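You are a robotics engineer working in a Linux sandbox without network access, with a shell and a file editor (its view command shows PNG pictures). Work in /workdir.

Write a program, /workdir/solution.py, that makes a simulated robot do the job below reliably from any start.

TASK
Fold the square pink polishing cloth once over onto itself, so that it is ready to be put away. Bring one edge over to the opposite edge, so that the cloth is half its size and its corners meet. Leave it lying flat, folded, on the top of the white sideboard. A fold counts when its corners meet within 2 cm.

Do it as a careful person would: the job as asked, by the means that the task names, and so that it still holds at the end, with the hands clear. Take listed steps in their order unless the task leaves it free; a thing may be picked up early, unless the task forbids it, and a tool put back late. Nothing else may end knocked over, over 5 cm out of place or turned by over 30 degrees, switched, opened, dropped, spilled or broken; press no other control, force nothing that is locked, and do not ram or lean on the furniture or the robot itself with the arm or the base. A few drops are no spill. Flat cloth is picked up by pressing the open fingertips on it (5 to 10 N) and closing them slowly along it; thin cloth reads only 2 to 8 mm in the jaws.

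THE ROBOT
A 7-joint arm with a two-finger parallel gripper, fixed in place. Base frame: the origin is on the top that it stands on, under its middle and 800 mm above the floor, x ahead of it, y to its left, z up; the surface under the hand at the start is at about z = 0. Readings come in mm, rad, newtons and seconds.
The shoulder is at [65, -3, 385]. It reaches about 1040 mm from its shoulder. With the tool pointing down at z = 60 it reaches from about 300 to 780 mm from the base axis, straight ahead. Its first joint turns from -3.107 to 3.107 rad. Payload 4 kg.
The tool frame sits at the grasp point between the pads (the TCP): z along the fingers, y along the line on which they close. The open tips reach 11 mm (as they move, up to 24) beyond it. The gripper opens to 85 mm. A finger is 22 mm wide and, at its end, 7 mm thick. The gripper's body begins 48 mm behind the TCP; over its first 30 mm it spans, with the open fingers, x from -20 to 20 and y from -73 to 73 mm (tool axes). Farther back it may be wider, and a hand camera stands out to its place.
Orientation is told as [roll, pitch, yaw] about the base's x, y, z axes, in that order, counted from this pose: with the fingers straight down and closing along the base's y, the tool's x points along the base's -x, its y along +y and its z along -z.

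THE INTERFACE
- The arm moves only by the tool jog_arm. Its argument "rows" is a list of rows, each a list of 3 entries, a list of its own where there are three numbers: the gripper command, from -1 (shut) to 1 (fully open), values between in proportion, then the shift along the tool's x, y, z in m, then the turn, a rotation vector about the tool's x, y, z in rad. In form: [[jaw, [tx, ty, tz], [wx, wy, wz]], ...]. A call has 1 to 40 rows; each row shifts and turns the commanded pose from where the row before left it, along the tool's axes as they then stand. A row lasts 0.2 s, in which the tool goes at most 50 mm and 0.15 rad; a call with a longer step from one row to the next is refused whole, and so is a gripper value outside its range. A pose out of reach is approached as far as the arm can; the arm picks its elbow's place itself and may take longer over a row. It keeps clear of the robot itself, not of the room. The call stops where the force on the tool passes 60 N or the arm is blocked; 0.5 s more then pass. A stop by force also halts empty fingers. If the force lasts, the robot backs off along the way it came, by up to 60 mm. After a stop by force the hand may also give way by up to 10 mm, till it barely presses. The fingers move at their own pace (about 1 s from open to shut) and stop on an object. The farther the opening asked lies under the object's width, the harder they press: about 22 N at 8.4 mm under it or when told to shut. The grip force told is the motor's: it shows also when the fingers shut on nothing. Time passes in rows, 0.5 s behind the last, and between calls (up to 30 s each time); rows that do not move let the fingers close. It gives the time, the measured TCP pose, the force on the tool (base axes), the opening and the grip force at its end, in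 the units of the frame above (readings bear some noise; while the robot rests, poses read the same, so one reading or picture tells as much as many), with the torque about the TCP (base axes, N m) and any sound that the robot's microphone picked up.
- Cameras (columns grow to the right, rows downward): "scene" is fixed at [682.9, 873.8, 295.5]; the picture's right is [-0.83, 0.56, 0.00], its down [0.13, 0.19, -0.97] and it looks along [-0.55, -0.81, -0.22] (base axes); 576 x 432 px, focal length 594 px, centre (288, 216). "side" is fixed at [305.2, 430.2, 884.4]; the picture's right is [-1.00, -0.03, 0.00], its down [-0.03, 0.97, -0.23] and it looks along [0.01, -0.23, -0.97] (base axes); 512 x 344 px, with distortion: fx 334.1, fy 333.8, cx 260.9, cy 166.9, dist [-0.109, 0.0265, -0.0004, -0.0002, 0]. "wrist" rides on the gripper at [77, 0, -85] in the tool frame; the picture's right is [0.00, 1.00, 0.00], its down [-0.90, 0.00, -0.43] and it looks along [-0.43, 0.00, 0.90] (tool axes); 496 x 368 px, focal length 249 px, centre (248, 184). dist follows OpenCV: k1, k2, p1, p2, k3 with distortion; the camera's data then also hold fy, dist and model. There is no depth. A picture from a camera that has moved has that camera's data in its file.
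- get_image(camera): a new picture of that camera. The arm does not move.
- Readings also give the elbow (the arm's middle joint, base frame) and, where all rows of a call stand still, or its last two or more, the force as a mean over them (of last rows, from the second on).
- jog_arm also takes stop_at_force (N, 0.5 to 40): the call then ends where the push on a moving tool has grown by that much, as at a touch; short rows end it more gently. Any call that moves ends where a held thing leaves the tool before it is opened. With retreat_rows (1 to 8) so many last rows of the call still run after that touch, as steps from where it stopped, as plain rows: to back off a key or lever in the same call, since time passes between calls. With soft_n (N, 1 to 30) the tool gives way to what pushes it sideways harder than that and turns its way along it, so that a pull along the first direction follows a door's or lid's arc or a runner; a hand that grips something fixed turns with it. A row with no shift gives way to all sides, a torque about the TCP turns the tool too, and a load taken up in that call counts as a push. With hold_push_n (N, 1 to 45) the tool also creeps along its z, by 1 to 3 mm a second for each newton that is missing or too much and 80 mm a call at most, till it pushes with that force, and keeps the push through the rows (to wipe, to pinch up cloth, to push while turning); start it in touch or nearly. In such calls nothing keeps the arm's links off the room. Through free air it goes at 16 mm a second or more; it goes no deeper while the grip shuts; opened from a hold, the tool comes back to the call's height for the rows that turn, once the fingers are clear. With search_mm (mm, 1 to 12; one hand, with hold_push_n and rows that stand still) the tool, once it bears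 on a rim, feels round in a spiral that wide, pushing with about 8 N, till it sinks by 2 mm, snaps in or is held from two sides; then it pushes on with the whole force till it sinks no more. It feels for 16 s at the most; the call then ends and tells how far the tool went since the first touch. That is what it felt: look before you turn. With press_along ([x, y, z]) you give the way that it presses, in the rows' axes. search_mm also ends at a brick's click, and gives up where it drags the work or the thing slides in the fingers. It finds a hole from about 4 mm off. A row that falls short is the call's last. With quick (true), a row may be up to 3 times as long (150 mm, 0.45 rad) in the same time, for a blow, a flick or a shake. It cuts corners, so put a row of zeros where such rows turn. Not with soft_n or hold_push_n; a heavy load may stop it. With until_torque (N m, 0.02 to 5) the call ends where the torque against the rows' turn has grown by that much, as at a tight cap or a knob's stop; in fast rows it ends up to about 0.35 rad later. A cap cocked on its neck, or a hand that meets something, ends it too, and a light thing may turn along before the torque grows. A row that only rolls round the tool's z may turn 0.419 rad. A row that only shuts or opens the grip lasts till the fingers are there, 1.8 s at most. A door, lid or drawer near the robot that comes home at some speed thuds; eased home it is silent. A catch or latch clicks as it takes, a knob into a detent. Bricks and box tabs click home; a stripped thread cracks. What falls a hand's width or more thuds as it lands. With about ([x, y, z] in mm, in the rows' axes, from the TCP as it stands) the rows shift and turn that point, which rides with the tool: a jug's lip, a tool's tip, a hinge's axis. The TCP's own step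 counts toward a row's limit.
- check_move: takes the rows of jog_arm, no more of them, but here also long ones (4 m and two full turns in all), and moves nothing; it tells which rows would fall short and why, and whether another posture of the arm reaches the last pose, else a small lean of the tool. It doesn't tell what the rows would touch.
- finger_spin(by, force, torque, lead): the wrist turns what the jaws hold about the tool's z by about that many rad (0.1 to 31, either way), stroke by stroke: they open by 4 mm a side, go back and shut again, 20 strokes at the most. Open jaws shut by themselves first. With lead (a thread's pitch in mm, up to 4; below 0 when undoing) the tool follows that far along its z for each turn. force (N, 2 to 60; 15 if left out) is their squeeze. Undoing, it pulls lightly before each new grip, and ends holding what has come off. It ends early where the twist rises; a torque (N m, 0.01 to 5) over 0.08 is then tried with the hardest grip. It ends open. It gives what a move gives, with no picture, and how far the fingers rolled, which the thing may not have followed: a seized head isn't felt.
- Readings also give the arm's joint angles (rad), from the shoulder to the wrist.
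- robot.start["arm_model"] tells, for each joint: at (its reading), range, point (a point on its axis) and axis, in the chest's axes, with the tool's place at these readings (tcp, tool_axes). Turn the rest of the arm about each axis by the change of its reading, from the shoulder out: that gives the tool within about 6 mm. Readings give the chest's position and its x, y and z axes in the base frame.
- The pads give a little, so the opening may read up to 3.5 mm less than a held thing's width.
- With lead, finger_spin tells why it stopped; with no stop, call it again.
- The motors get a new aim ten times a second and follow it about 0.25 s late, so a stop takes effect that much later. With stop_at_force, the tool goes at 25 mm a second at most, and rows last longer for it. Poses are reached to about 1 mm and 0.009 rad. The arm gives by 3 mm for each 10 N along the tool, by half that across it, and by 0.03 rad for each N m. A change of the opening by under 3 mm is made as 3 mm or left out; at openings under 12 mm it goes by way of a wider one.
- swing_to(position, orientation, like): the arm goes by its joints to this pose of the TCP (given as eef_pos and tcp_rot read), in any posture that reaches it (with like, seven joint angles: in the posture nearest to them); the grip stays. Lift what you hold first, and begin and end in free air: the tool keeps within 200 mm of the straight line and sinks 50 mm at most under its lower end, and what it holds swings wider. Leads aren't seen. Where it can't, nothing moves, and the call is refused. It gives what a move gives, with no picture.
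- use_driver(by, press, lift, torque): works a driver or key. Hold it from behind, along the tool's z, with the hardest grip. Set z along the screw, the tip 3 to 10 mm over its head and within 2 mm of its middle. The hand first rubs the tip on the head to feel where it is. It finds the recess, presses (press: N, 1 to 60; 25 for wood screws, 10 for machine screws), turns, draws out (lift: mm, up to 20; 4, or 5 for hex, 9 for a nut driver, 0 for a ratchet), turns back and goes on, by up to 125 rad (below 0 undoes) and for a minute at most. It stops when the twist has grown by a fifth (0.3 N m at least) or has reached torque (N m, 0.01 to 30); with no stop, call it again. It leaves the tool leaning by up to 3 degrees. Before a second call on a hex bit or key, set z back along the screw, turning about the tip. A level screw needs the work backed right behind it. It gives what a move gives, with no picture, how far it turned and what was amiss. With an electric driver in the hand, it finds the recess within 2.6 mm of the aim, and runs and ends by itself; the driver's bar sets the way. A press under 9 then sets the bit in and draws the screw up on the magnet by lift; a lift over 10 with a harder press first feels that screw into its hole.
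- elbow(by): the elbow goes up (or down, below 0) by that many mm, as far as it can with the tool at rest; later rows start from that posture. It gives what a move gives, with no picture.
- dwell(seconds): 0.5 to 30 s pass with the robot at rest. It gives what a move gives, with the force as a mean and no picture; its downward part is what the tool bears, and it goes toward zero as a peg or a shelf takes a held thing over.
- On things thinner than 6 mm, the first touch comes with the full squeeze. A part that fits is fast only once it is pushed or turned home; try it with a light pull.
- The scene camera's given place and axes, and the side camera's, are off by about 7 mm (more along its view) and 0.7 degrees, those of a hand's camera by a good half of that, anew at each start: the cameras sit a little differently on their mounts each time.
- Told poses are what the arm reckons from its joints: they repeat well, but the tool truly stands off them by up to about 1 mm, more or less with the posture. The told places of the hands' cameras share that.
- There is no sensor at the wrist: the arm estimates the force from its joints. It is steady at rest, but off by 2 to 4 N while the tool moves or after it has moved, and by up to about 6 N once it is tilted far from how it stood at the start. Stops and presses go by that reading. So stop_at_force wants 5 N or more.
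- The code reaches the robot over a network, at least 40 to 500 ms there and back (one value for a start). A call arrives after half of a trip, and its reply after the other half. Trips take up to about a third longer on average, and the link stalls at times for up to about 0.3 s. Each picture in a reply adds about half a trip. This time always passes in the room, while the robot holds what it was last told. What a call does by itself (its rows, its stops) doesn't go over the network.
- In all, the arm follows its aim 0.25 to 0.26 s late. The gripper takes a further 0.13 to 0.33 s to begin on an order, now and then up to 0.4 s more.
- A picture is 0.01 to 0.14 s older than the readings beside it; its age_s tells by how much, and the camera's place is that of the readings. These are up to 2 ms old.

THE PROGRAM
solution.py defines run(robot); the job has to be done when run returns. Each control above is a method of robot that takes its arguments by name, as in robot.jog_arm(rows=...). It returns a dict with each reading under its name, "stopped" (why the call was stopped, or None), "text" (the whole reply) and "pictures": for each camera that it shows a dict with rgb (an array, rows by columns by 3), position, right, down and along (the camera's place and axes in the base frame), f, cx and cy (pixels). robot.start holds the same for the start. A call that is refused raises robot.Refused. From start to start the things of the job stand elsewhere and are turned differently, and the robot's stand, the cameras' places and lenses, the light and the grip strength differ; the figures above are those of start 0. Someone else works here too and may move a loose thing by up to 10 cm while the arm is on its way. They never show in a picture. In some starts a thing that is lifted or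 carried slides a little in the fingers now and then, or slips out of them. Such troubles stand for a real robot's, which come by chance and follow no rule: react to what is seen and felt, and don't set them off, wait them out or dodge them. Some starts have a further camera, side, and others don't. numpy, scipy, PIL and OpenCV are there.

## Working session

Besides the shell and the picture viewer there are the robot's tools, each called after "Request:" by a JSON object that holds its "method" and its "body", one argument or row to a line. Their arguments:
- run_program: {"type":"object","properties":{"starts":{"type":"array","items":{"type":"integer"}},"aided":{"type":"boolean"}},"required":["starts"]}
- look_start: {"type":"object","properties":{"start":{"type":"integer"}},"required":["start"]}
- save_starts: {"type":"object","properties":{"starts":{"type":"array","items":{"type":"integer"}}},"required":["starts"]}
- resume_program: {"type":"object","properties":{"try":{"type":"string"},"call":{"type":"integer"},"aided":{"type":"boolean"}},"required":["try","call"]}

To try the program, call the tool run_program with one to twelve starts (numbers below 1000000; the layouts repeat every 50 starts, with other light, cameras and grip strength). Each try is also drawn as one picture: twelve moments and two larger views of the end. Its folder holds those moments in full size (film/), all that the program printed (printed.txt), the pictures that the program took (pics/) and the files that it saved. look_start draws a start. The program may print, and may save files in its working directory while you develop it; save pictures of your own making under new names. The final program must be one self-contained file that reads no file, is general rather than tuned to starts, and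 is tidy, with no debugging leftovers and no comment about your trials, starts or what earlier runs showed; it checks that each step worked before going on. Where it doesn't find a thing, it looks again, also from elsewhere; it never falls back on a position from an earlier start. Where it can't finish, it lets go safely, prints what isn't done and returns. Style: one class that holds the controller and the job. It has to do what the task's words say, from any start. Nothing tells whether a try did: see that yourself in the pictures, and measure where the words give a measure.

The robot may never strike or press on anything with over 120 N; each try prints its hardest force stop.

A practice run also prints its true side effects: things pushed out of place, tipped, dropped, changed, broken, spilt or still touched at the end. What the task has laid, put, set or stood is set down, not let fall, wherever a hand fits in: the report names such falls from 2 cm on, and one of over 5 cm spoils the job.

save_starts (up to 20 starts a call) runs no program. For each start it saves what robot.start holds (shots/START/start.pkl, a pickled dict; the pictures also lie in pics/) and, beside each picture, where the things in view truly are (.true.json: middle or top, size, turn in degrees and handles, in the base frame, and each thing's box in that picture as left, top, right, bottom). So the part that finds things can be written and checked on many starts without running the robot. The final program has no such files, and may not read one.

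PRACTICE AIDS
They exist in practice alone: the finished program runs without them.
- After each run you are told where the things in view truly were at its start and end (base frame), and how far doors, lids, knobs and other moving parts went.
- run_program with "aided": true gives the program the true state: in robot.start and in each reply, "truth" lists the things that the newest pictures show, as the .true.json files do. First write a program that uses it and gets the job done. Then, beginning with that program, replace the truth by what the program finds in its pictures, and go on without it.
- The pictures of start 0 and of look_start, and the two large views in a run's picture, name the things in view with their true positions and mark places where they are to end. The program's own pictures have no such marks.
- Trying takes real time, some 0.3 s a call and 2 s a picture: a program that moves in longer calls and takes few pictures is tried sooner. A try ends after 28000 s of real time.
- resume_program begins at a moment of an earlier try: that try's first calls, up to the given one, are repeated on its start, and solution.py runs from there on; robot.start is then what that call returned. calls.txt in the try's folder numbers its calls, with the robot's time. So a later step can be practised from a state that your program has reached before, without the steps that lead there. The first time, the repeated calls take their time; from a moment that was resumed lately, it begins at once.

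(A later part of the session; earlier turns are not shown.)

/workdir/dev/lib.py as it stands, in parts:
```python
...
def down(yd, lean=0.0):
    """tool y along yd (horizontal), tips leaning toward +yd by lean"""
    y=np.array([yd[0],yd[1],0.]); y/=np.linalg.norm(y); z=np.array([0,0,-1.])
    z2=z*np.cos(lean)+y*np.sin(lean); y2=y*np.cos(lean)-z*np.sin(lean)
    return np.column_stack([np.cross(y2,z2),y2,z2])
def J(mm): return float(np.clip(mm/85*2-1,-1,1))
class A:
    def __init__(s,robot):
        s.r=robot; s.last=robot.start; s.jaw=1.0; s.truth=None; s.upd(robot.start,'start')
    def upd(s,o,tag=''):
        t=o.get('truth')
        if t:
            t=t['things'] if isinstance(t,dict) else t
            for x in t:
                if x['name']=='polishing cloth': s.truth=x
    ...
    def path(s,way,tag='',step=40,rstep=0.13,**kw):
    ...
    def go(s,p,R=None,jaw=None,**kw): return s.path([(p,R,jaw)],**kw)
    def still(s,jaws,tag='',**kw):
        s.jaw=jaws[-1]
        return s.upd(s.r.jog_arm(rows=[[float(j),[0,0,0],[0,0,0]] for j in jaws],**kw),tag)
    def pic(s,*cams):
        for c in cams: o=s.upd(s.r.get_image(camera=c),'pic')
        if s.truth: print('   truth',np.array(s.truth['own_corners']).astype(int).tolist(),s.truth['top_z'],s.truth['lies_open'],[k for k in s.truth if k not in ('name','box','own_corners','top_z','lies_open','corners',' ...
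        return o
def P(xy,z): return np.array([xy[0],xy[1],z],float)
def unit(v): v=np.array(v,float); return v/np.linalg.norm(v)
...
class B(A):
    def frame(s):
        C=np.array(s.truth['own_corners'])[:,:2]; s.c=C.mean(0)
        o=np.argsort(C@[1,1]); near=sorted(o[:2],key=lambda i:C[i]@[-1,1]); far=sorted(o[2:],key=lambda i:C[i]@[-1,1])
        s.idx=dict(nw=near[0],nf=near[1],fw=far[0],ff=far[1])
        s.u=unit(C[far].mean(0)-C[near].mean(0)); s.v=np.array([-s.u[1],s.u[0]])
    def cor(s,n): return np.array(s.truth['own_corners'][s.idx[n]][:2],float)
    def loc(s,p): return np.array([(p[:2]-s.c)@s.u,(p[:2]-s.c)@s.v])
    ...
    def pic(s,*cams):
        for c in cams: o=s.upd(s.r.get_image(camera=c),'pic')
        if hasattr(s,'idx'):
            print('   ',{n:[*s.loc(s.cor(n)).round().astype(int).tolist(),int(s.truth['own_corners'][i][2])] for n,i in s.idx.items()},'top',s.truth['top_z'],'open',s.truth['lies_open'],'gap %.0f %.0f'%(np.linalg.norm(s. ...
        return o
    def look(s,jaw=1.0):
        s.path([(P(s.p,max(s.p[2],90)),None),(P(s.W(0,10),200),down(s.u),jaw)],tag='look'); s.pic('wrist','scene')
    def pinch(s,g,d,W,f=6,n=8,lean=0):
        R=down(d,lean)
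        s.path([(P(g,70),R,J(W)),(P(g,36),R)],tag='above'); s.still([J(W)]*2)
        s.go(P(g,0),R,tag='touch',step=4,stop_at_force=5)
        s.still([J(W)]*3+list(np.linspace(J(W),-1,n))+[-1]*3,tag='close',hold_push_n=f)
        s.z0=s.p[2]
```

View /workdir/pics/m.png

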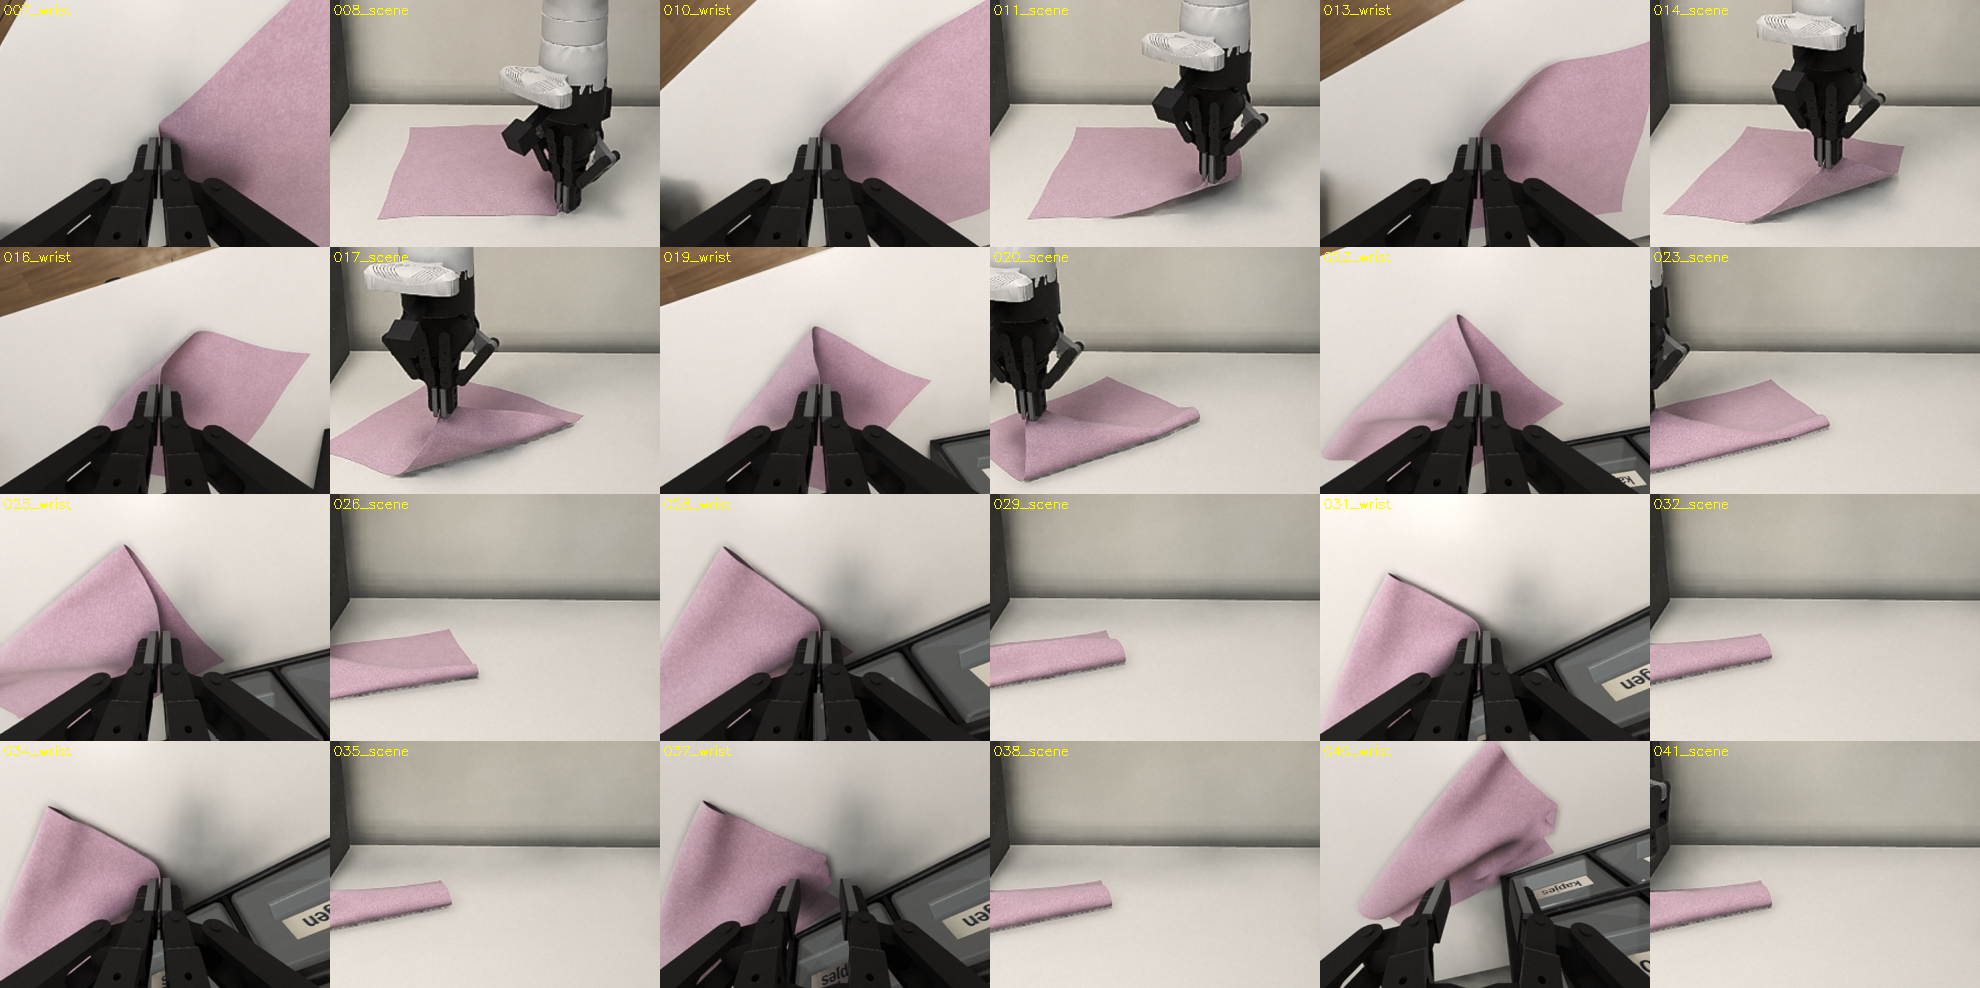

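```bash
cd /workdir; which gcc g++ cc clang tcc; python3 -c "import numba" ; pip list 2>/dev/null | head -30
python3 - <<'E'
import pickle
K={s:pickle.load(open(f'shots/{s}/start.pkl','rb'))['eef_pos'] for s in range(20)}
s=open('dev/lib.py').read()
s=s.replace("class A:",f"""KEYS={K}
def which(robot):
    return min(KEYS,key=lambda k:np.linalg.norm(np.array(KEYS[k])-robot.start['eef_pos']))
_log=open('log.txt','w')
def print(*a):
    _log.write(' '.join(str(x) for x in a)+'\\n'); _log.flush()
class A:""")
open('dev/lib.py','w').write(s)
E
cat > dev/e4.py <<'E'
def run(robot):
    a=B(robot); a.frame(); u,v=a.u,a.v
    h={15:20,11:35,19:55}[which(robot)]; print('h',h)
    W=30
    m0=(a.cor('nf')+a.cor('nw'))/2; g=m0+u*(8-4)
    a.pinch(g,u,W); a.pic('wrist','scene')
    s0=a.loc(g)[0]
    for s,hh in [(15,min(h,30)),(45,h),(80,h),(120,h),(170,h),(215,6)]:
        a.go(P(a.W(s0+s,0),a.z0+hh),step=8,tag='c'); a.pic('scene')
    a.still([J(30)]*4,tag='open'); a.look()
E
cat dev/lib.py dev/e4.py > solution.py
```

```text
which: no gcc in (/usr/local/sbin:/usr/local/bin:/usr/sbin:/usr/bin:/sbin:/bin)
which: no g++ in (/usr/local/sbin:/usr/local/bin:/usr/sbin:/usr/bin:/sbin:/bin)
which: no cc in (/usr/local/sbin:/usr/local/bin:/usr/sbin:/usr/bin:/sbin:/bin)
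which: no clang in (/usr/local/sbin:/usr/local/bin:/usr/sbin:/usr/bin:/sbin:/bin)
which: no tcc in (/usr/local/sbin:/usr/local/bin:/usr/sbin:/usr/bin:/sbin:/bin)
Traceback (most recent call last):
  File "<string>", line 1, in <module>
    import numba
ModuleNotFoundError: No module named 'numba'
```

Request:
{"method": "run_program", "body": {
  "starts": [15,11,19],
  "aided": true
}}

```text
start 15: the program ran to its end; ended at 24 s after 22 calls; force stops 0; side effects: none; picture: runs/006_start15/film.png
truly, at the start (base frame, mm): polishing cloth middle [403.0, 273.0, 1.0], its own corners [[396.0, 448.0, 1.0], [233.0, 274.0, 1.0], [408.0, 107.0, 1.0], [571.0, 282.0, 1.0]], 100% lying open; sideboard top top [370.0, 266.0, 0.0], turned -135.0 degrees; top right findings cabinet drawer middle [664.0, 403.0, 248.0], slid to 0.0 (shut 0.0, open 125.0); second right findings cabinet drawer middle [664.0, 403.0, 175.0], slid to 0.0 (shut 0.0, open 125.0); third right findings cabinet drawer middle [664.0, 403.0, 102.0], slid to 0.0 (shut 0.0, open 125.0); bottom right findings cabinet drawer middle [664.0, 403.0, 29.0], slid to 0.0 (shut 0.0, open 125.0); top third findings cabinet drawer middle [733.0, 472.0, 248.0], slid to 0.0 (shut 0.0, open 125.0); second third findings cabinet drawer middle [733.0, 472.0, 175.0], slid to 0.0 (shut 0.0, open 125.0); third third findings cabinet drawer middle [733.0, 472.0, 102.0], slid to 0.0 (shut 0.0, open 125.0); bottom third findings cabinet drawer middle [733.0, 472.0, 29.0], slid to 0.0 (shut 0.0, open 125.0); top sideboard drawer middle [324.0, 313.0, -170.0], slid to 0.0 (shut 0.0, open 308.0)
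truly, at the end (base frame, mm): polishing cloth middle [441.0, 313.0, 3.0], its own corners [[385.0, 439.0, 1.0], [370.0, 335.0, 7.0], [571.0, 283.0, 4.0], [561.0, 274.0, 1.0]], 51% lying open; sideboard top top [370.0, 266.0, 0.0], turned -135.0 degrees; second right findings cabinet drawer middle [664.0, 403.0, 175.0], slid to 0.0 (shut 0.0, open 125.0); top right findings cabinet drawer middle [664.0, 403.0, 248.0], slid to 0.0 (shut 0.0, open 125.0); third right findings cabinet drawer middle [664.0, 403.0, 102.0], slid to 0.0 (shut 0.0, open 125.0); bottom right findings cabinet drawer middle [664.0, 403.0, 29.0], slid to 0.0 (shut 0.0, open 125.0); top sideboard drawer middle [324.0, 313.0, -170.0], slid to 0.0 (shut 0.0, open 308.0); second third findings cabinet drawer middle [733.0, 472.0, 175.0], slid to 0.0 (shut 0.0, open 125.0); top third findings cabinet drawer middle [733.0, 472.0, 248.0], slid to 0.0 (shut 0.0, open 125.0); third third findings cabinet drawer middle [733.0, 472.0, 102.0], slid to 0.0 (shut 0.0, open 125.0); bottom third findings cabinet drawer middle [733.0, 472.0, 29.0], slid to 0.0 (shut 0.0, open 125.0)
truly, parts that move: top right findings cabinet drawer slides from 0 (shut) to 125 (open) mm: 0 at the start, 0 to 0 on the way, 0 at the end; second right findings cabinet drawer slides from 0 (shut) to 125 (open) mm: 0 at the start, 0 to 0 on the way, 0 at the end; third right findings cabinet drawer slides from 0 (shut) to 125 (open) mm: 0 at the start, 0 to 0 on the way, 0 at the end; bottom right findings cabinet drawer slides from 0 (shut) to 125 (open) mm: 0 at the start, 0 to 0 on the way, 0 at the end; top third findings cabinet drawer slides from 0 (shut) to 125 (open) mm: 0 at the start, 0 to 0 on the way, 0 at the end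; second third findings cabinet drawer slides from 0 (shut) to 125 (open) mm: 0 at the start, 0 to 0 on the way, 0 at the end; third third findings cabinet drawer slides from 0 (shut) to 125 (open) mm: 0 at the start, 0 to 0 on the way, 0 at the end; bottom third findings cabinet drawer slides from 0 (shut) to 125 (open) mm: 0 at the start, 0 to 0 on the way, 0 at the end

start 11: the program ran to its end; ended at 33 s after 22 calls; force stops 0; side effects: none; picture: runs/006_start11/film.png
truly, at the start (base frame, mm): polishing cloth middle [403.0, 344.0, 1.0], its own corners [[396.0, 519.0, 1.0], [233.0, 345.0, 1.0], [408.0, 178.0, 1.0], [571.0, 352.0, 1.0]], 100% lying open; sideboard top top [370.0, 337.0, 0.0], turned -135.0 degrees; second right findings cabinet drawer middle [664.0, 474.0, 175.0], slid to 0.0 (shut 0.0, open 125.0); top right findings cabinet drawer middle [664.0, 474.0, 248.0], slid to 0.0 (shut 0.0, open 125.0); third right findings cabinet drawer middle [664.0, 474.0, 102.0], slid to 0.0 (shut 0.0, open 125.0); bottom right findings cabinet drawer middle [664.0, 474.0, 29.0], slid to 0.0 (shut 0.0, open 125.0); top sideboard drawer middle [324.0, 383.0, -170.0], slid to 0.0 (shut 0.0, open 308.0)
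truly, at the end (base frame, mm): polishing cloth middle [440.0, 383.0, 3.0], its own corners [[389.0, 512.0, 1.0], [363.0, 416.0, 5.0], [566.0, 352.0, 4.0], [563.0, 345.0, 1.0]], 51% lying open; sideboard top top [370.0, 337.0, 0.0], turned -135.0 degrees; second right findings cabinet drawer middle [664.0, 474.0, 175.0], slid to 0.0 (shut 0.0, open 125.0); top right findings cabinet drawer middle [664.0, 474.0, 248.0], slid to 0.0 (shut 0.0, open 125.0); third right findings cabinet drawer middle [664.0, 474.0, 102.0], slid to 0.0 (shut 0.0, open 125.0); bottom right findings cabinet drawer middle [664.0, 474.0, 29.0], slid to 0.0 (shut 0.0, open 125.0); top sideboard drawer middle [324.0, 383.0, -170.0], slid to 0.0 (shut 0.0, open 308.0); second third findings cabinet drawer middle [733.0, 542.0, 175.0], slid to 0.0 (shut 0.0, open 125.0); third third findings cabinet drawer middle [733.0, 542.0, 102.0], slid to 0.0 (shut 0.0, open 125.0); bottom third findings cabinet drawer middle [733.0, 542.0, 29.0], slid to 0.0 (shut 0.0, open 125.0)
truly, parts that move: second right findings cabinet drawer slides from 0 (shut) to 125 (open) mm: 0 at the start, 0 to 0 on the way, 0 at the end; top right findings cabinet drawer slides from 0 (shut) to 125 (open) mm: 0 at the start, 0 to 0 on the way, 0 at the end; third right findings cabinet drawer slides from 0 (shut) to 125 (open) mm: 0 at the start, 0 to 0 on the way, 0 at the end; bottom right findings cabinet drawer slides from 0 (shut) to 125 (open) mm: 0 at the start, 0 to 0 on the way, 0 at the end; top sideboard drawer slides from 0 (shut) to 308 (open) mm: 0 at the start, 0 to 0 on the way, 0 at the end; bottom third findings cabinet drawer slides from 0 (shut) to 125 (open) mm: 0 at the start, 0 to 0 on the way,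 0 at the end; third third findings cabinet drawer slides from 0 (shut) to 125 (open) mm: 0 at the start, 0 to 0 on the way, 0 at the end; second third findings cabinet drawer slides from 0 (shut) to 125 (open) mm: 0 at the start, 0 to 0 on the way, 0 at the end

start 19: the program ran to its end; ended at 42 s after 22 calls; force stops 0; side effects: none; picture: runs/006_start19/film.png
truly, at the start (base frame, mm): polishing cloth middle [439.0, 309.0, 1.0], its own corners [[431.0, 484.0, 1.0], [268.0, 309.0, 1.0], [443.0, 143.0, 1.0], [606.0, 317.0, 1.0]], 100% lying open; sideboard top top [406.0, 301.0, 0.0], turned -135.0 degrees
truly, at the end (base frame, mm): polishing cloth middle [473.0, 347.0, 4.0], its own corners [[421.0, 475.0, 1.0], [412.0, 355.0, 9.0], [495.0, 286.0, 7.0], [596.0, 308.0, 1.0]], 46% lying open; sideboard top top [406.0, 301.0, 0.0], turned -135.0 degrees; second right findings cabinet drawer middle [700.0, 438.0, 175.0], slid to 0.0 (shut 0.0, open 125.0); top right findings cabinet drawer middle [700.0, 438.0, 248.0], slid to 0.0 (shut 0.0, open 125.0); third right findings cabinet drawer middle [700.0, 438.0, 102.0], slid to 0.0 (shut 0.0, open 125.0); bottom right findings cabinet drawer middle [700.0, 438.0, 29.0], slid to 0.0 (shut 0.0, open 125.0); top sideboard drawer middle [359.0, 348.0, -170.0], slid to 0.0 (shut 0.0, open 308.0); second third findings cabinet drawer middle [768.0, 507.0, 175.0], slid to 0.0 (shut 0.0, open 125.0); top third findings cabinet drawer middle [768.0, 507.0, 248.0], slid to 0.0 (shut 0.0, open 125.0); third third findings cabinet drawer middle [768.0, 507.0, 102.0], slid to 0.0 (shut 0.0, open 125.0); bottom third findings cabinet drawer middle [768.0, 507.0, 29.0], slid to 0.0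 (shut 0.0, open 125.0)
truly, parts that move: top sideboard drawer slides from 0 (shut) to 308 (open) mm: 0 at the start, 0 to 0 on the way, 0 at the end; bottom right findings cabinet drawer slides from 0 (shut) to 125 (open) mm: 0 at the start, 0 to 0 on the way, 0 at the end; third right findings cabinet drawer slides from 0 (shut) to 125 (open) mm: 0 at the start, 0 to 0 on the way, 0 at the end; second right findings cabinet drawer slides from 0 (shut) to 125 (open) mm: 0 at the start, 0 to 0 on the way, 0 at the end; top right findings cabinet drawer slides from 0 (shut) to 125 (open) mm: 0 at the start, 0 to 0 on the way, 0 at the end; third third findings cabinet drawer slides from 0 (shut) to 125 (open) mm: 0 at the start, 0 to 0 on the way, 0 at the end; bottom third findings cabinet drawer slides from 0 (shut) to 125 (open) mm: 0 at the start, 0 to 0 on the way, 0 at the end; second third findings cabinet drawer slides from 0 (shut) to 125 (open) mm: 0 at the start, 0 to 0 on the way, 0 at the end
```

View /workdir/pics/m.png

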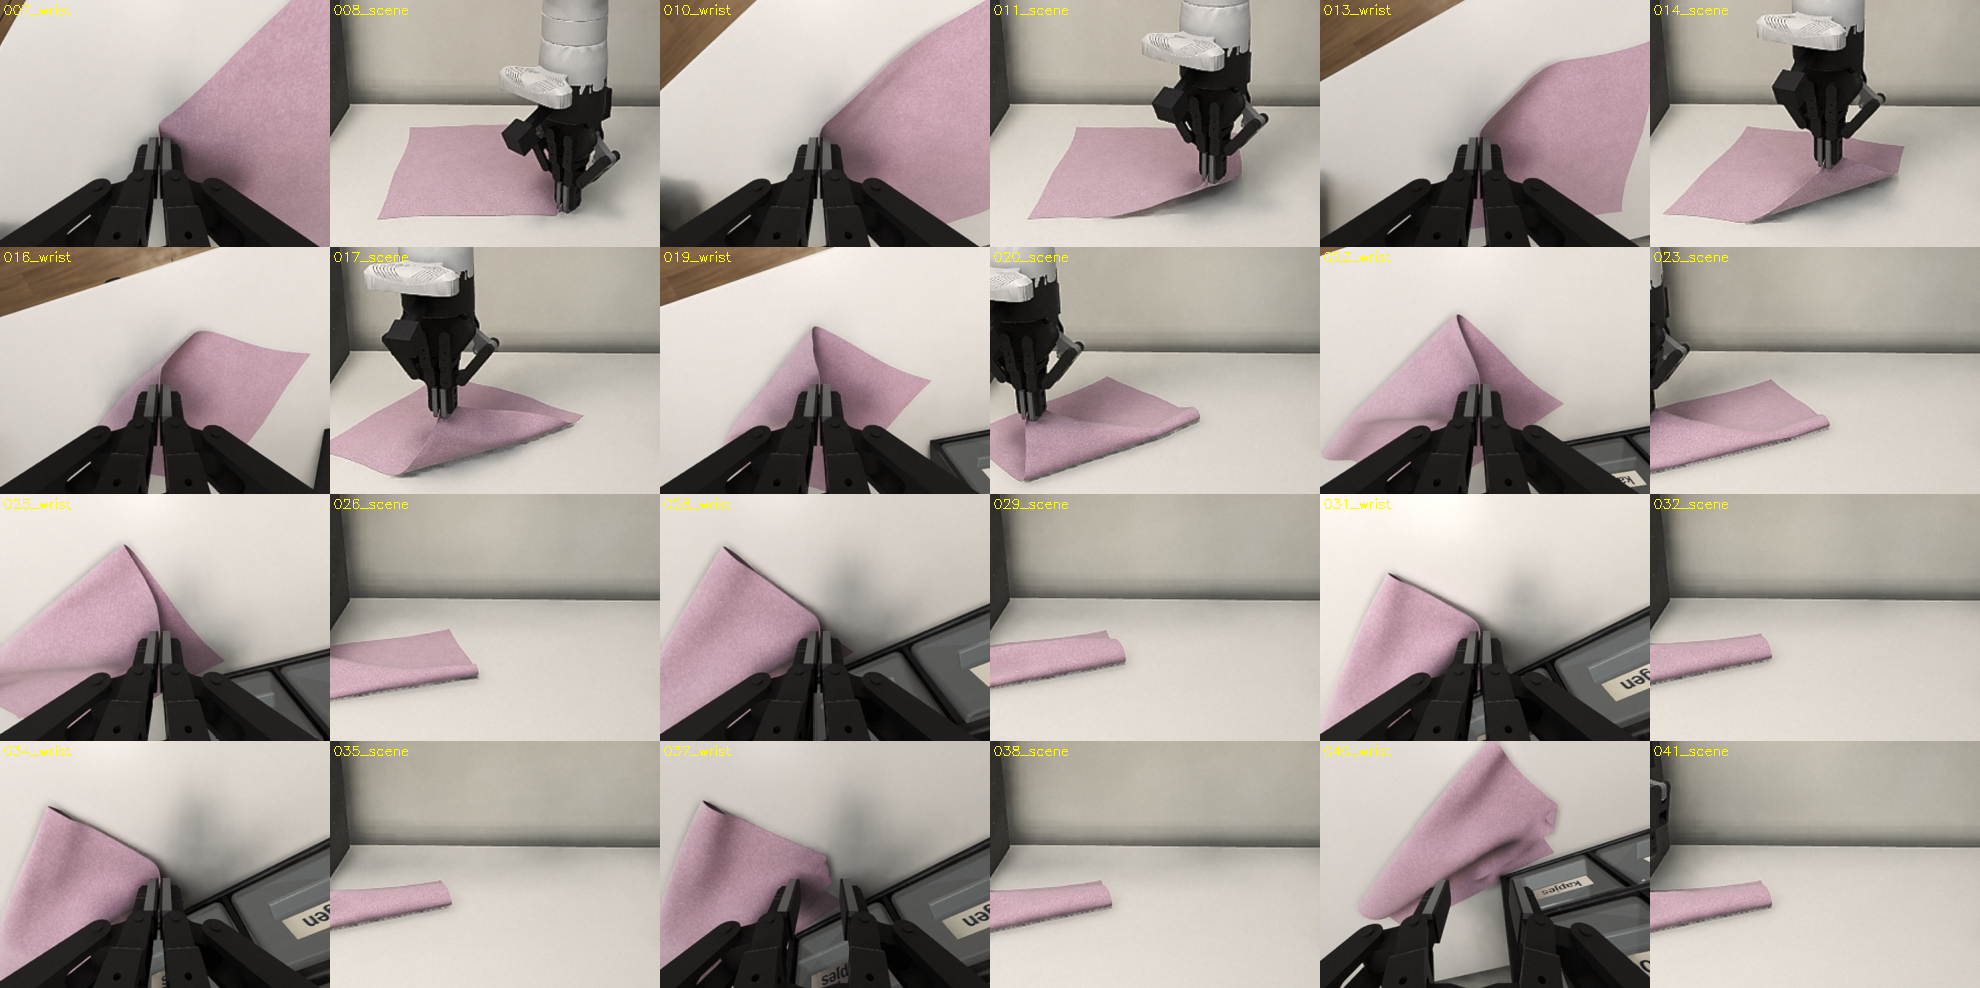

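```bash
cd /workdir; python3 - <<'E'
s=open('dev/mont2.py').read()
a=s.index("    im0=cv2.imread"); b=s.index("    cw=int(")
s=s[:a]+"""    st=int(run.split('start')[-1].split('_')[0])%50
    cam=json.load(open(sorted(glob.glob(run+'/pics/*scene.json'))[0])) if glob.glob(run+'/pics/*scene.json') else None
    x,y,w,h=0,0,426,417
    if cam and os.path.exists(f'/workdir/shots/{st}'):
        C=[t for c in ('wrist','side','scene') for t in json.load(open(f'/workdir/shots/{st}/pics/000_{c}.true.json'))['things'] if 'cloth' in t['name']][0]['corners']
        d=np.array(C)-cam['position']; px=np.c_[d@cam['right'],d@cam['down']]/(d@cam['along'])[:,None]*cam['f']+[cam['cx'],cam['cy']]
        x,y=px.min(0); w,h=px.max(0)-px.min(0); w=min(w,426)
"""+s[b:]
open('dev/mont2.py','w').write(s)
E
rm pics/m.png; COLS=5 python3 dev/mont2.py 006 scene,wrist 300
```

```text
(no output)
```

View /workdir/pics/m.png

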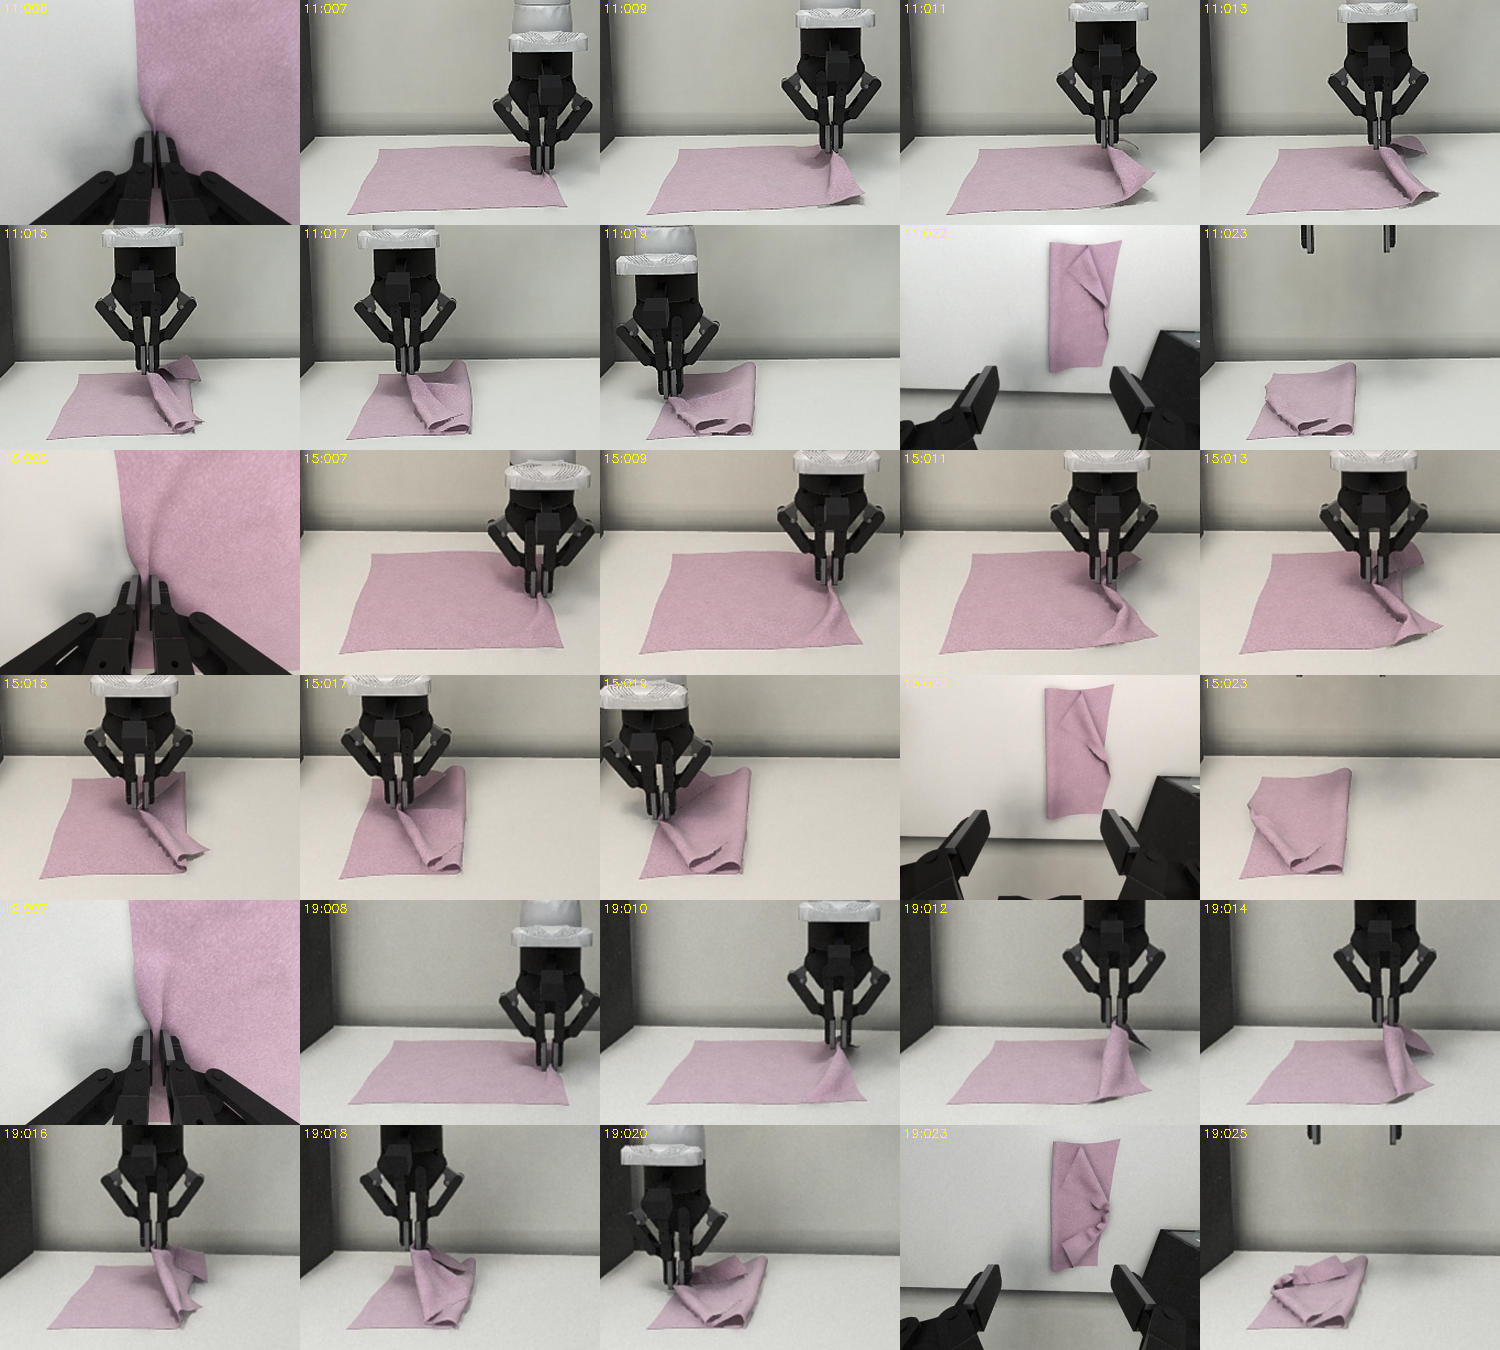

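```bash
cd /workdir; python3 - <<'E'
import cv2,numpy as np,json
im=cv2.imread('runs/003_start15/pics/002_wrist.png'); cam=json.load(open('runs/003_start15/pics/002_wrist.json'))
lab=cv2.cvtColor(im,cv2.COLOR_BGR2LAB).astype(float)
m=(cv2.GaussianBlur(lab[...,1],(0,0),0.7)>128+11).astype(np.uint8)
c=max(cv2.findContours(m,cv2.RETR_EXTERNAL,cv2.CHAIN_APPROX_NONE)[0],key=cv2.contourArea)[:,0].astype(float)
d=np.outer((c[:,0]+.5-cam['cx'])/cam['f'],cam['right'])+np.outer((c[:,1]+.5-cam['cy'])/cam['f'],cam['down'])+cam['along']
p=np.array(cam['position'])+d*((1-cam['position'][2])/d[:,2])[:,None]; p=p[:,:2]
C=np.array([[396.0, 448.0], [233.0, 274.0], [408.0, 107.0], [571.0, 282.0]])
cc=C.mean(0); K=np.array([p[np.argmax(p@(x-cc))] for x in C]); print(K-C)
for i,n in enumerate(['front','near','wall','far']):
    a,b=K[i],K[(i+1)%4]; L=np.linalg.norm(b-a); t=(b-a)/L; nn=np.array([t[1],-t[0]]); nn*=np.sign(nn@(a-cc))
    s=(p-a)@t; o=(p-a)@nn
    print(n,round(L),[round(np.mean(o[(abs(s-x)<6)&(abs(o)<15)]),1) for x in np.arange(20,230,20)])
ims=[cv2.resize(cv2.imread(f)[130:290,168:328],(480,480),interpolation=cv2.INTER_CUBIC) for f in ['runs/006_start11/pics/006_wrist.png','runs/006_start15/pics/006_wrist.png','runs/004_start15/pics/009_wrist.png']]
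cv2.imwrite('pics/m.png',(255*(np.hstack(ims)/255.)**0.6).astype(np.uint8))
E
cat runs/006_start11/pics/006_wrist.json; cat runs/006_start15/pics/006_wrist.json
```

```text
[[ -7.21210666  -1.28138729]
 [ -4.95003807  -1.81838715]
 [ -4.82558542   2.41565382]
 [-11.12004039  -2.66562041]]
front 237 [np.float64(-3.1), np.float64(-5.8), np.float64(-7.0), np.float64(-5.7), np.float64(-5.5), np.float64(-4.9), np.float64(-5.2), np.float64(-6.1), np.float64(-5.9), np.float64(-4.1), np.float64(-1.6)]
near 239 [np.float64(-0.0), np.float64(0.4), np.float64(1.4), np.float64(3.6), np.float64(5.6), np.float64(7.2), np.float64(7.8), np.float64(6.8), np.float64(5.1), np.float64(2.9), np.float64(1.7)]
wall 231 [np.float64(-0.3), np.float64(0.3), np.float64(1.9), np.float64(6.1), np.float64(8.0), np.float64(7.2), np.float64(7.1), np.float64(4.8), np.float64(3.3), np.float64(1.7), np.float64(-0.1)]
far 239 [np.float64(0.3), np.float64(-0.6), np.float64(-1.7), np.float64(-1.1), np.float64(-0.0), np.float64(0.8), np.float64(1.6), np.float64(0.5), np.float64(-0.1), np.float64(-0.6), np.float64(-0.5)]
{"position": [267.5, 317.9, 110.0], "right": [0.6848, 0.7287, 0.0032], "down": [0.6568, -0.6192, 0.4304], "along": [0.3157, -0.2927, -0.9027], "f": 249.4, "cx": 248.0, "cy": 184.0, "age_s": 0.023}{"position": [267.6, 246.5, 109.8], "right": [0.6816, 0.7317, 0.0014], "down": [0.6593, -0.6149, 0.4327], "along": [0.3175, -0.294, -0.9015], "f": 249.4, "cx": 248.0, "cy": 184.0, "age_s": 0.027}
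```

View /workdir/pics/m.png

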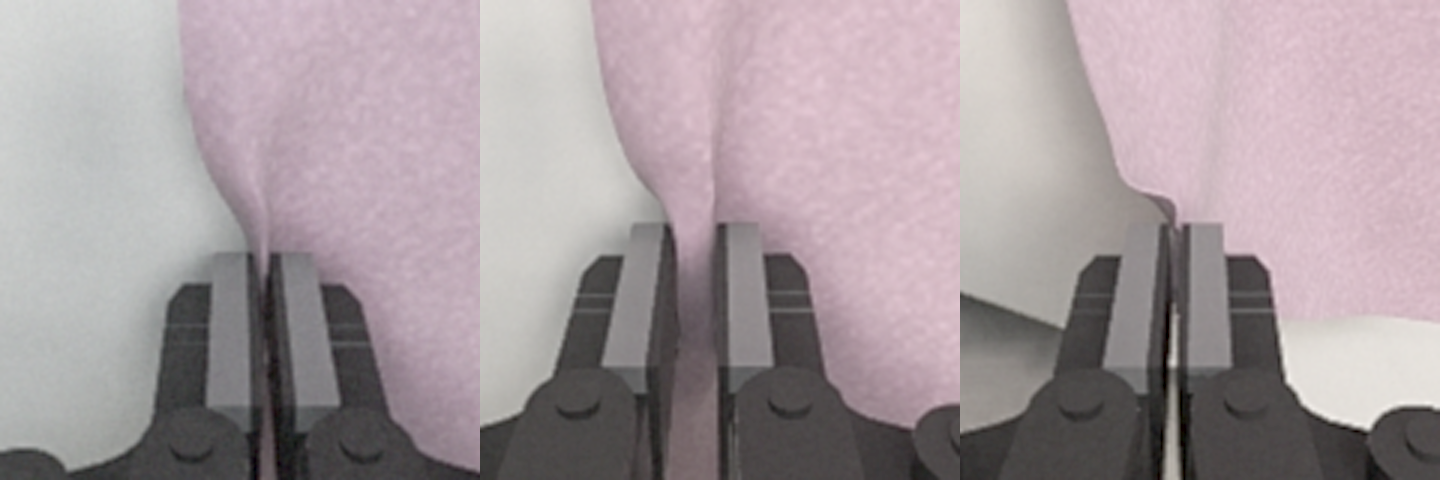

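```bash
cd /workdir; cat > dev/e5.py <<'E'
def run(robot):
    a=B(robot); a.frame(); u,v=a.u,a.v
    W=24
    for bite in (4,8,12,16):
        print('bite',bite)
        m0=(a.cor('nf')+a.cor('nw'))/2-7.5*u; g=m0+u*(bite-W/2)
        a.pinch(g,u,W); a.pic('wrist')
        a.go(P(g+u*15,a.z0+22),step=8,tag='c'); a.pic('wrist','scene')
        a.go(P(g+u*45,a.z0+30),step=8,tag='c'); a.pic('scene')
        a.path([(P(g+u*15,a.z0+22),None),(P(g,a.z0+5),None),(P(g+u*5,a.z0+3),None)],step=8); a.still([J(24)]*4); a.go(P(g,70)); a.pic('scene')
E
cat dev/lib.py dev/e5.py > solution.py
```

```text
(no output)
```

Request:
{"method": "run_program", "body": {
  "starts": [15],
  "aided": true
}}

```text
start 15: the program ran to its end; ended at 67 s after 56 calls; force stops 0; side effects: none; picture: runs/007_start15/film.png
truly, at the start (base frame, mm): polishing cloth middle [403.0, 273.0, 1.0], its own corners [[396.0, 448.0, 1.0], [233.0, 274.0, 1.0], [408.0, 107.0, 1.0], [571.0, 282.0, 1.0]], 100% lying open; sideboard top top [370.0, 266.0, 0.0], turned -135.0 degrees; top right findings cabinet drawer middle [664.0, 403.0, 248.0], slid to 0.0 (shut 0.0, open 125.0); second right findings cabinet drawer middle [664.0, 403.0, 175.0], slid to 0.0 (shut 0.0, open 125.0); third right findings cabinet drawer middle [664.0, 403.0, 102.0], slid to 0.0 (shut 0.0, open 125.0); bottom right findings cabinet drawer middle [664.0, 403.0, 29.0], slid to 0.0 (shut 0.0, open 125.0); top third findings cabinet drawer middle [733.0, 472.0, 248.0], slid to 0.0 (shut 0.0, open 125.0); second third findings cabinet drawer middle [733.0, 472.0, 175.0], slid to 0.0 (shut 0.0, open 125.0); third third findings cabinet drawer middle [733.0, 472.0, 102.0], slid to 0.0 (shut 0.0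, open 125.0); bottom third findings cabinet drawer middle [733.0, 472.0, 29.0], slid to 0.0 (shut 0.0, open 125.0); top sideboard drawer middle [324.0, 313.0, -170.0], slid to 0.0 (shut 0.0, open 308.0)
truly, at the end (base frame, mm): polishing cloth middle [371.0, 241.0, 1.0], its own corners [[364.0, 416.0, 1.0], [203.0, 238.0, 1.0], [373.0, 77.0, 1.0], [539.0, 249.0, 1.0]], 100% lying open; sideboard top top [370.0, 266.0, 0.0], turned -135.0 degrees; top sideboard drawer middle [324.0, 313.0, -170.0], slid to 0.0 (shut 0.0, open 308.0); third right findings cabinet drawer middle [664.0, 403.0, 102.0], slid to 0.0 (shut 0.0, open 125.0); bottom right findings cabinet drawer middle [664.0, 403.0, 29.0], slid to 0.0 (shut 0.0, open 125.0); second right findings cabinet drawer middle [664.0, 403.0, 175.0], slid to 0.0 (shut 0.0, open 125.0)
truly, parts that move: top right findings cabinet drawer slides from 0 (shut) to 125 (open) mm: 0 at the start, 0 to 0 on the way, 0 at the end; second right findings cabinet drawer slides from 0 (shut) to 125 (open) mm: 0 at the start, 0 to 0 on the way, 0 at the end; third right findings cabinet drawer slides from 0 (shut) to 125 (open) mm: 0 at the start, 0 to 0 on the way, 0 at the end; bottom right findings cabinet drawer slides from 0 (shut) to 125 (open) mm: 0 at the start, 0 to 0 on the way, 0 at the end; top third findings cabinet drawer slides from 0 (shut) to 125 (open) mm: 0 at the start, 0 to 0 on the way, 0 at the end; second third findings cabinet drawer slides from 0 (shut) to 125 (open) mm: 0 at the start, 0 to 0 on the way, 0 at the end; third third findings cabinet drawer slides from 0 (shut) to 125 (open) mm: 0 at the start, 0 to 0 on the way, 0 at the end; bottom third findings cabinet drawer slides from 0 (shut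) to 125 (open) mm: 0 at the start, 0 to 0 on the way, 0 at the end
```

```bash
cd /workdir; COLS=5 python3 dev/mont2.py 007 scene,wrist 300; for d in runs/007*; do echo $d; grep -E "^(bite|    |close)" $d/log.txt | uniq; done
```

```text
runs/007_start15
bite 4
close t 8.3 p [311.0, 179.7, 25.0] rot [0.0, -0.002, -0.749] F [1.8, 1.9, 5.5] w 0.0 g 24.5 stop None []
    {'nw': [-132, -121, 1], 'nf': [-130, 121, 1], 'fw': [107, -120, 1], 'ff': [108, 122, 1]} top 2.0 open 1.0 gap 239 238
bite 8
close t 24.6 p [305.6, 173.8, 25.3] rot [0.002, 0.0, -0.756] F [2.7, 1.3, 5.5] w 0.0 g 24.9 stop None []
    {'nw': [-143, -121, 1], 'nf': [-141, 120, 1], 'fw': [97, -121, 1], 'ff': [98, 121, 1]} top 2.0 open 1.0 gap 239 239
bite 12
close t 42.7 p [301.5, 169.0, 25.1] rot [0.004, 0.0, -0.747] F [-0.3, 3.2, 7.4] w 0.0 g 25.8 stop None []
    {'nw': [-150, -122, 1], 'nf': [-151, 119, 1], 'fw': [90, -119, 1], 'ff': [89, 122, 1]} top 2.0 open 1.0 gap 239 239
    {'nw': [-150, -122, 1], 'nf': [-150, 120, 1], 'fw': [90, -119, 1], 'ff': [89, 122, 1]} top 2.0 open 1.0 gap 239 239
bite 16
close t 59.0 p [298.2, 165.4, 25.1] rot [-0.002, 0.0, -0.756] F [0.4, 1.2, 7.0] w 1.6 g 31.1 stop None []
    {'nw': [-166, -112, 1], 'nf': [-167, 107, 1], 'fw': [73, -119, 1], 'ff': [72, 122, 1]} top 11.0 open 0.97 gap 239 239
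    {'nw': [-164, -108, 6], 'nf': [-166, 108, 1], 'fw': [73, -119, 1], 'ff': [73, 123, 1]} top 29.0 open 0.95 gap 238 239
    {'nw': [-142, -107, 49], 'nf': [-163, 99, 14], 'fw': [75, -118, 1], 'ff': [73, 123, 1]} top 49.0 open 0.89 gap 218 238
    {'nw': [-166, -116, 1], 'nf': [-165, 118, 1], 'fw': [73, -120, 1], 'ff': [75, 122, 1]} top 9.0 open 1.0 gap 239 240
```

View /workdir/pics/m.png

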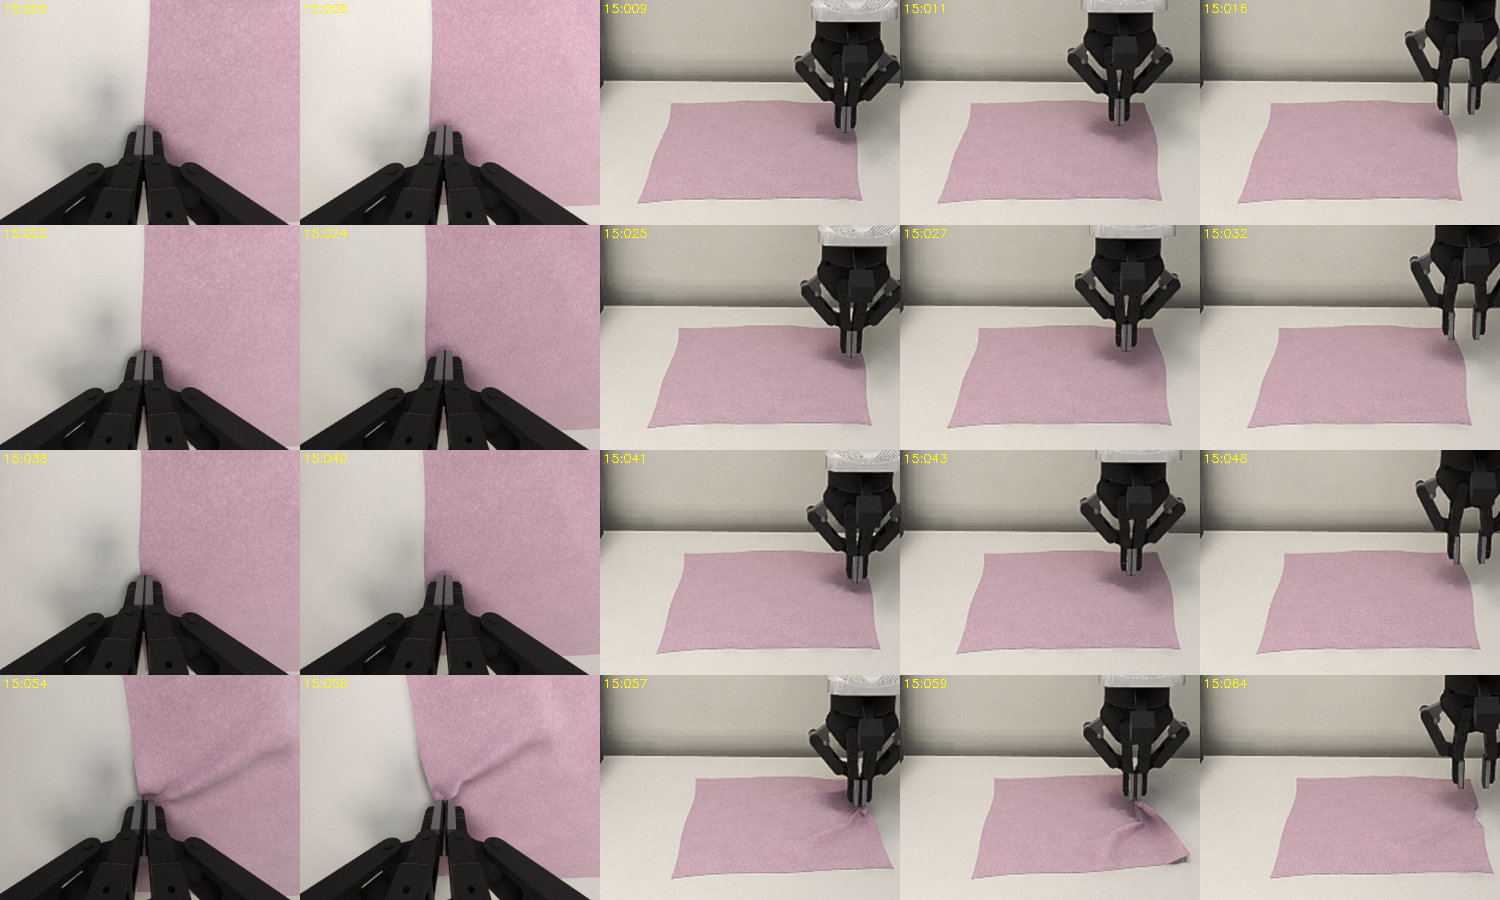

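```bash
cd /workdir; cat >> dev/lib.py <<'E'
TIP=24.5
def T(xy,z,d,lean=0,jaw=None):
    R=down(d,np.radians(lean)); return (P(xy,z)-R[:,2]*TIP,R,jaw)
E
cat > dev/e6.py <<'E'
def plain(a,bite,plan):
    u=a.u; W=bite+8
    m0=(a.cor('nf')+a.cor('nw'))/2-7.5*u; g=m0+u*(bite-W/2)
    a.pinch(g,u,W); a.pic('wrist')
    for s,h,l in plan:
        a.path([T(g+u*s,h,u,l)],step=8,tag='c'); a.pic('scene')
    a.still([J(30)]*4,tag='open'); a.look()
def overhang(a,top,plan):
    n=unit([-1,1]); t=unit([1,1]); edge=np.array(top)@n+204
    # drag
    g=a.c; R=down(a.u); a.path([(P(g,70),R,J(70)),(P(g,33),R)]); a.still([J(70)]*2); a.go(P(g,0),step=4,stop_at_force=5); a.still([J(70)]*3,hold_push_n=5,tag='press')
    half=(a.cor('nf')+a.cor('ff'))/2-a.c; half=np.linalg.norm(half)-5
    g2=g+n*(edge+24-half-g@n)
    a.go(P(g2,a.p[2]),down(t),step=10,tag='drag',hold_push_n=5); a.go(P(g2,80)); a.pic('wrist','scene')
    m=(a.cor('nf')+a.cor('ff'))/2; print('overhang',m@n-5-edge); e=m+n*(edge-m@n)
    d=-n
    a.idx=dict(nw=a.idx['nf'],fw=a.idx['nw'],nf=a.idx['ff'],ff=a.idx['fw'])
    a.path([T(e+n*40,70,d,45,J(50)),T(e+n*25,25,d,45),T(e+n*5,5,d,45)],tag='at'); a.pic('wrist','scene')
    a.still(list(np.linspace(J(50),-1,6))+[-1]*3,tag='close'); a.pic('wrist','scene')
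    for s,h,l in plan:
        a.path([T(e+d*s,h,d,l)],step=8,tag='c'); a.pic('scene')
    a.still([J(30)]*4,tag='open'); a.path([(P(a.p,100),None)]); a.c=a.c+n*120; a.look()
def run(robot):
    a=B(robot); a.frame(); k=which(robot)
    if k==15: plain(a,22,[(8,12,-20),(30,14,-40),(55,14,-40),(85,16,-35),(125,16,-20),(175,14,0),(222,6,0)])
    if k==11: plain(a,18,[(8,10,0),(30,10,0),(55,10,0),(85,10,0),(125,10,0),(175,10,0),(226,6,0)])
    if k==19: overhang(a,[406,301],[(5,15,0),(30,20,-20),(60,22,-30),(100,22,-30),(150,20,-20),(200,8,-20)])
E
cat dev/lib.py dev/e6.py > solution.py
```

```text
(no output)
```

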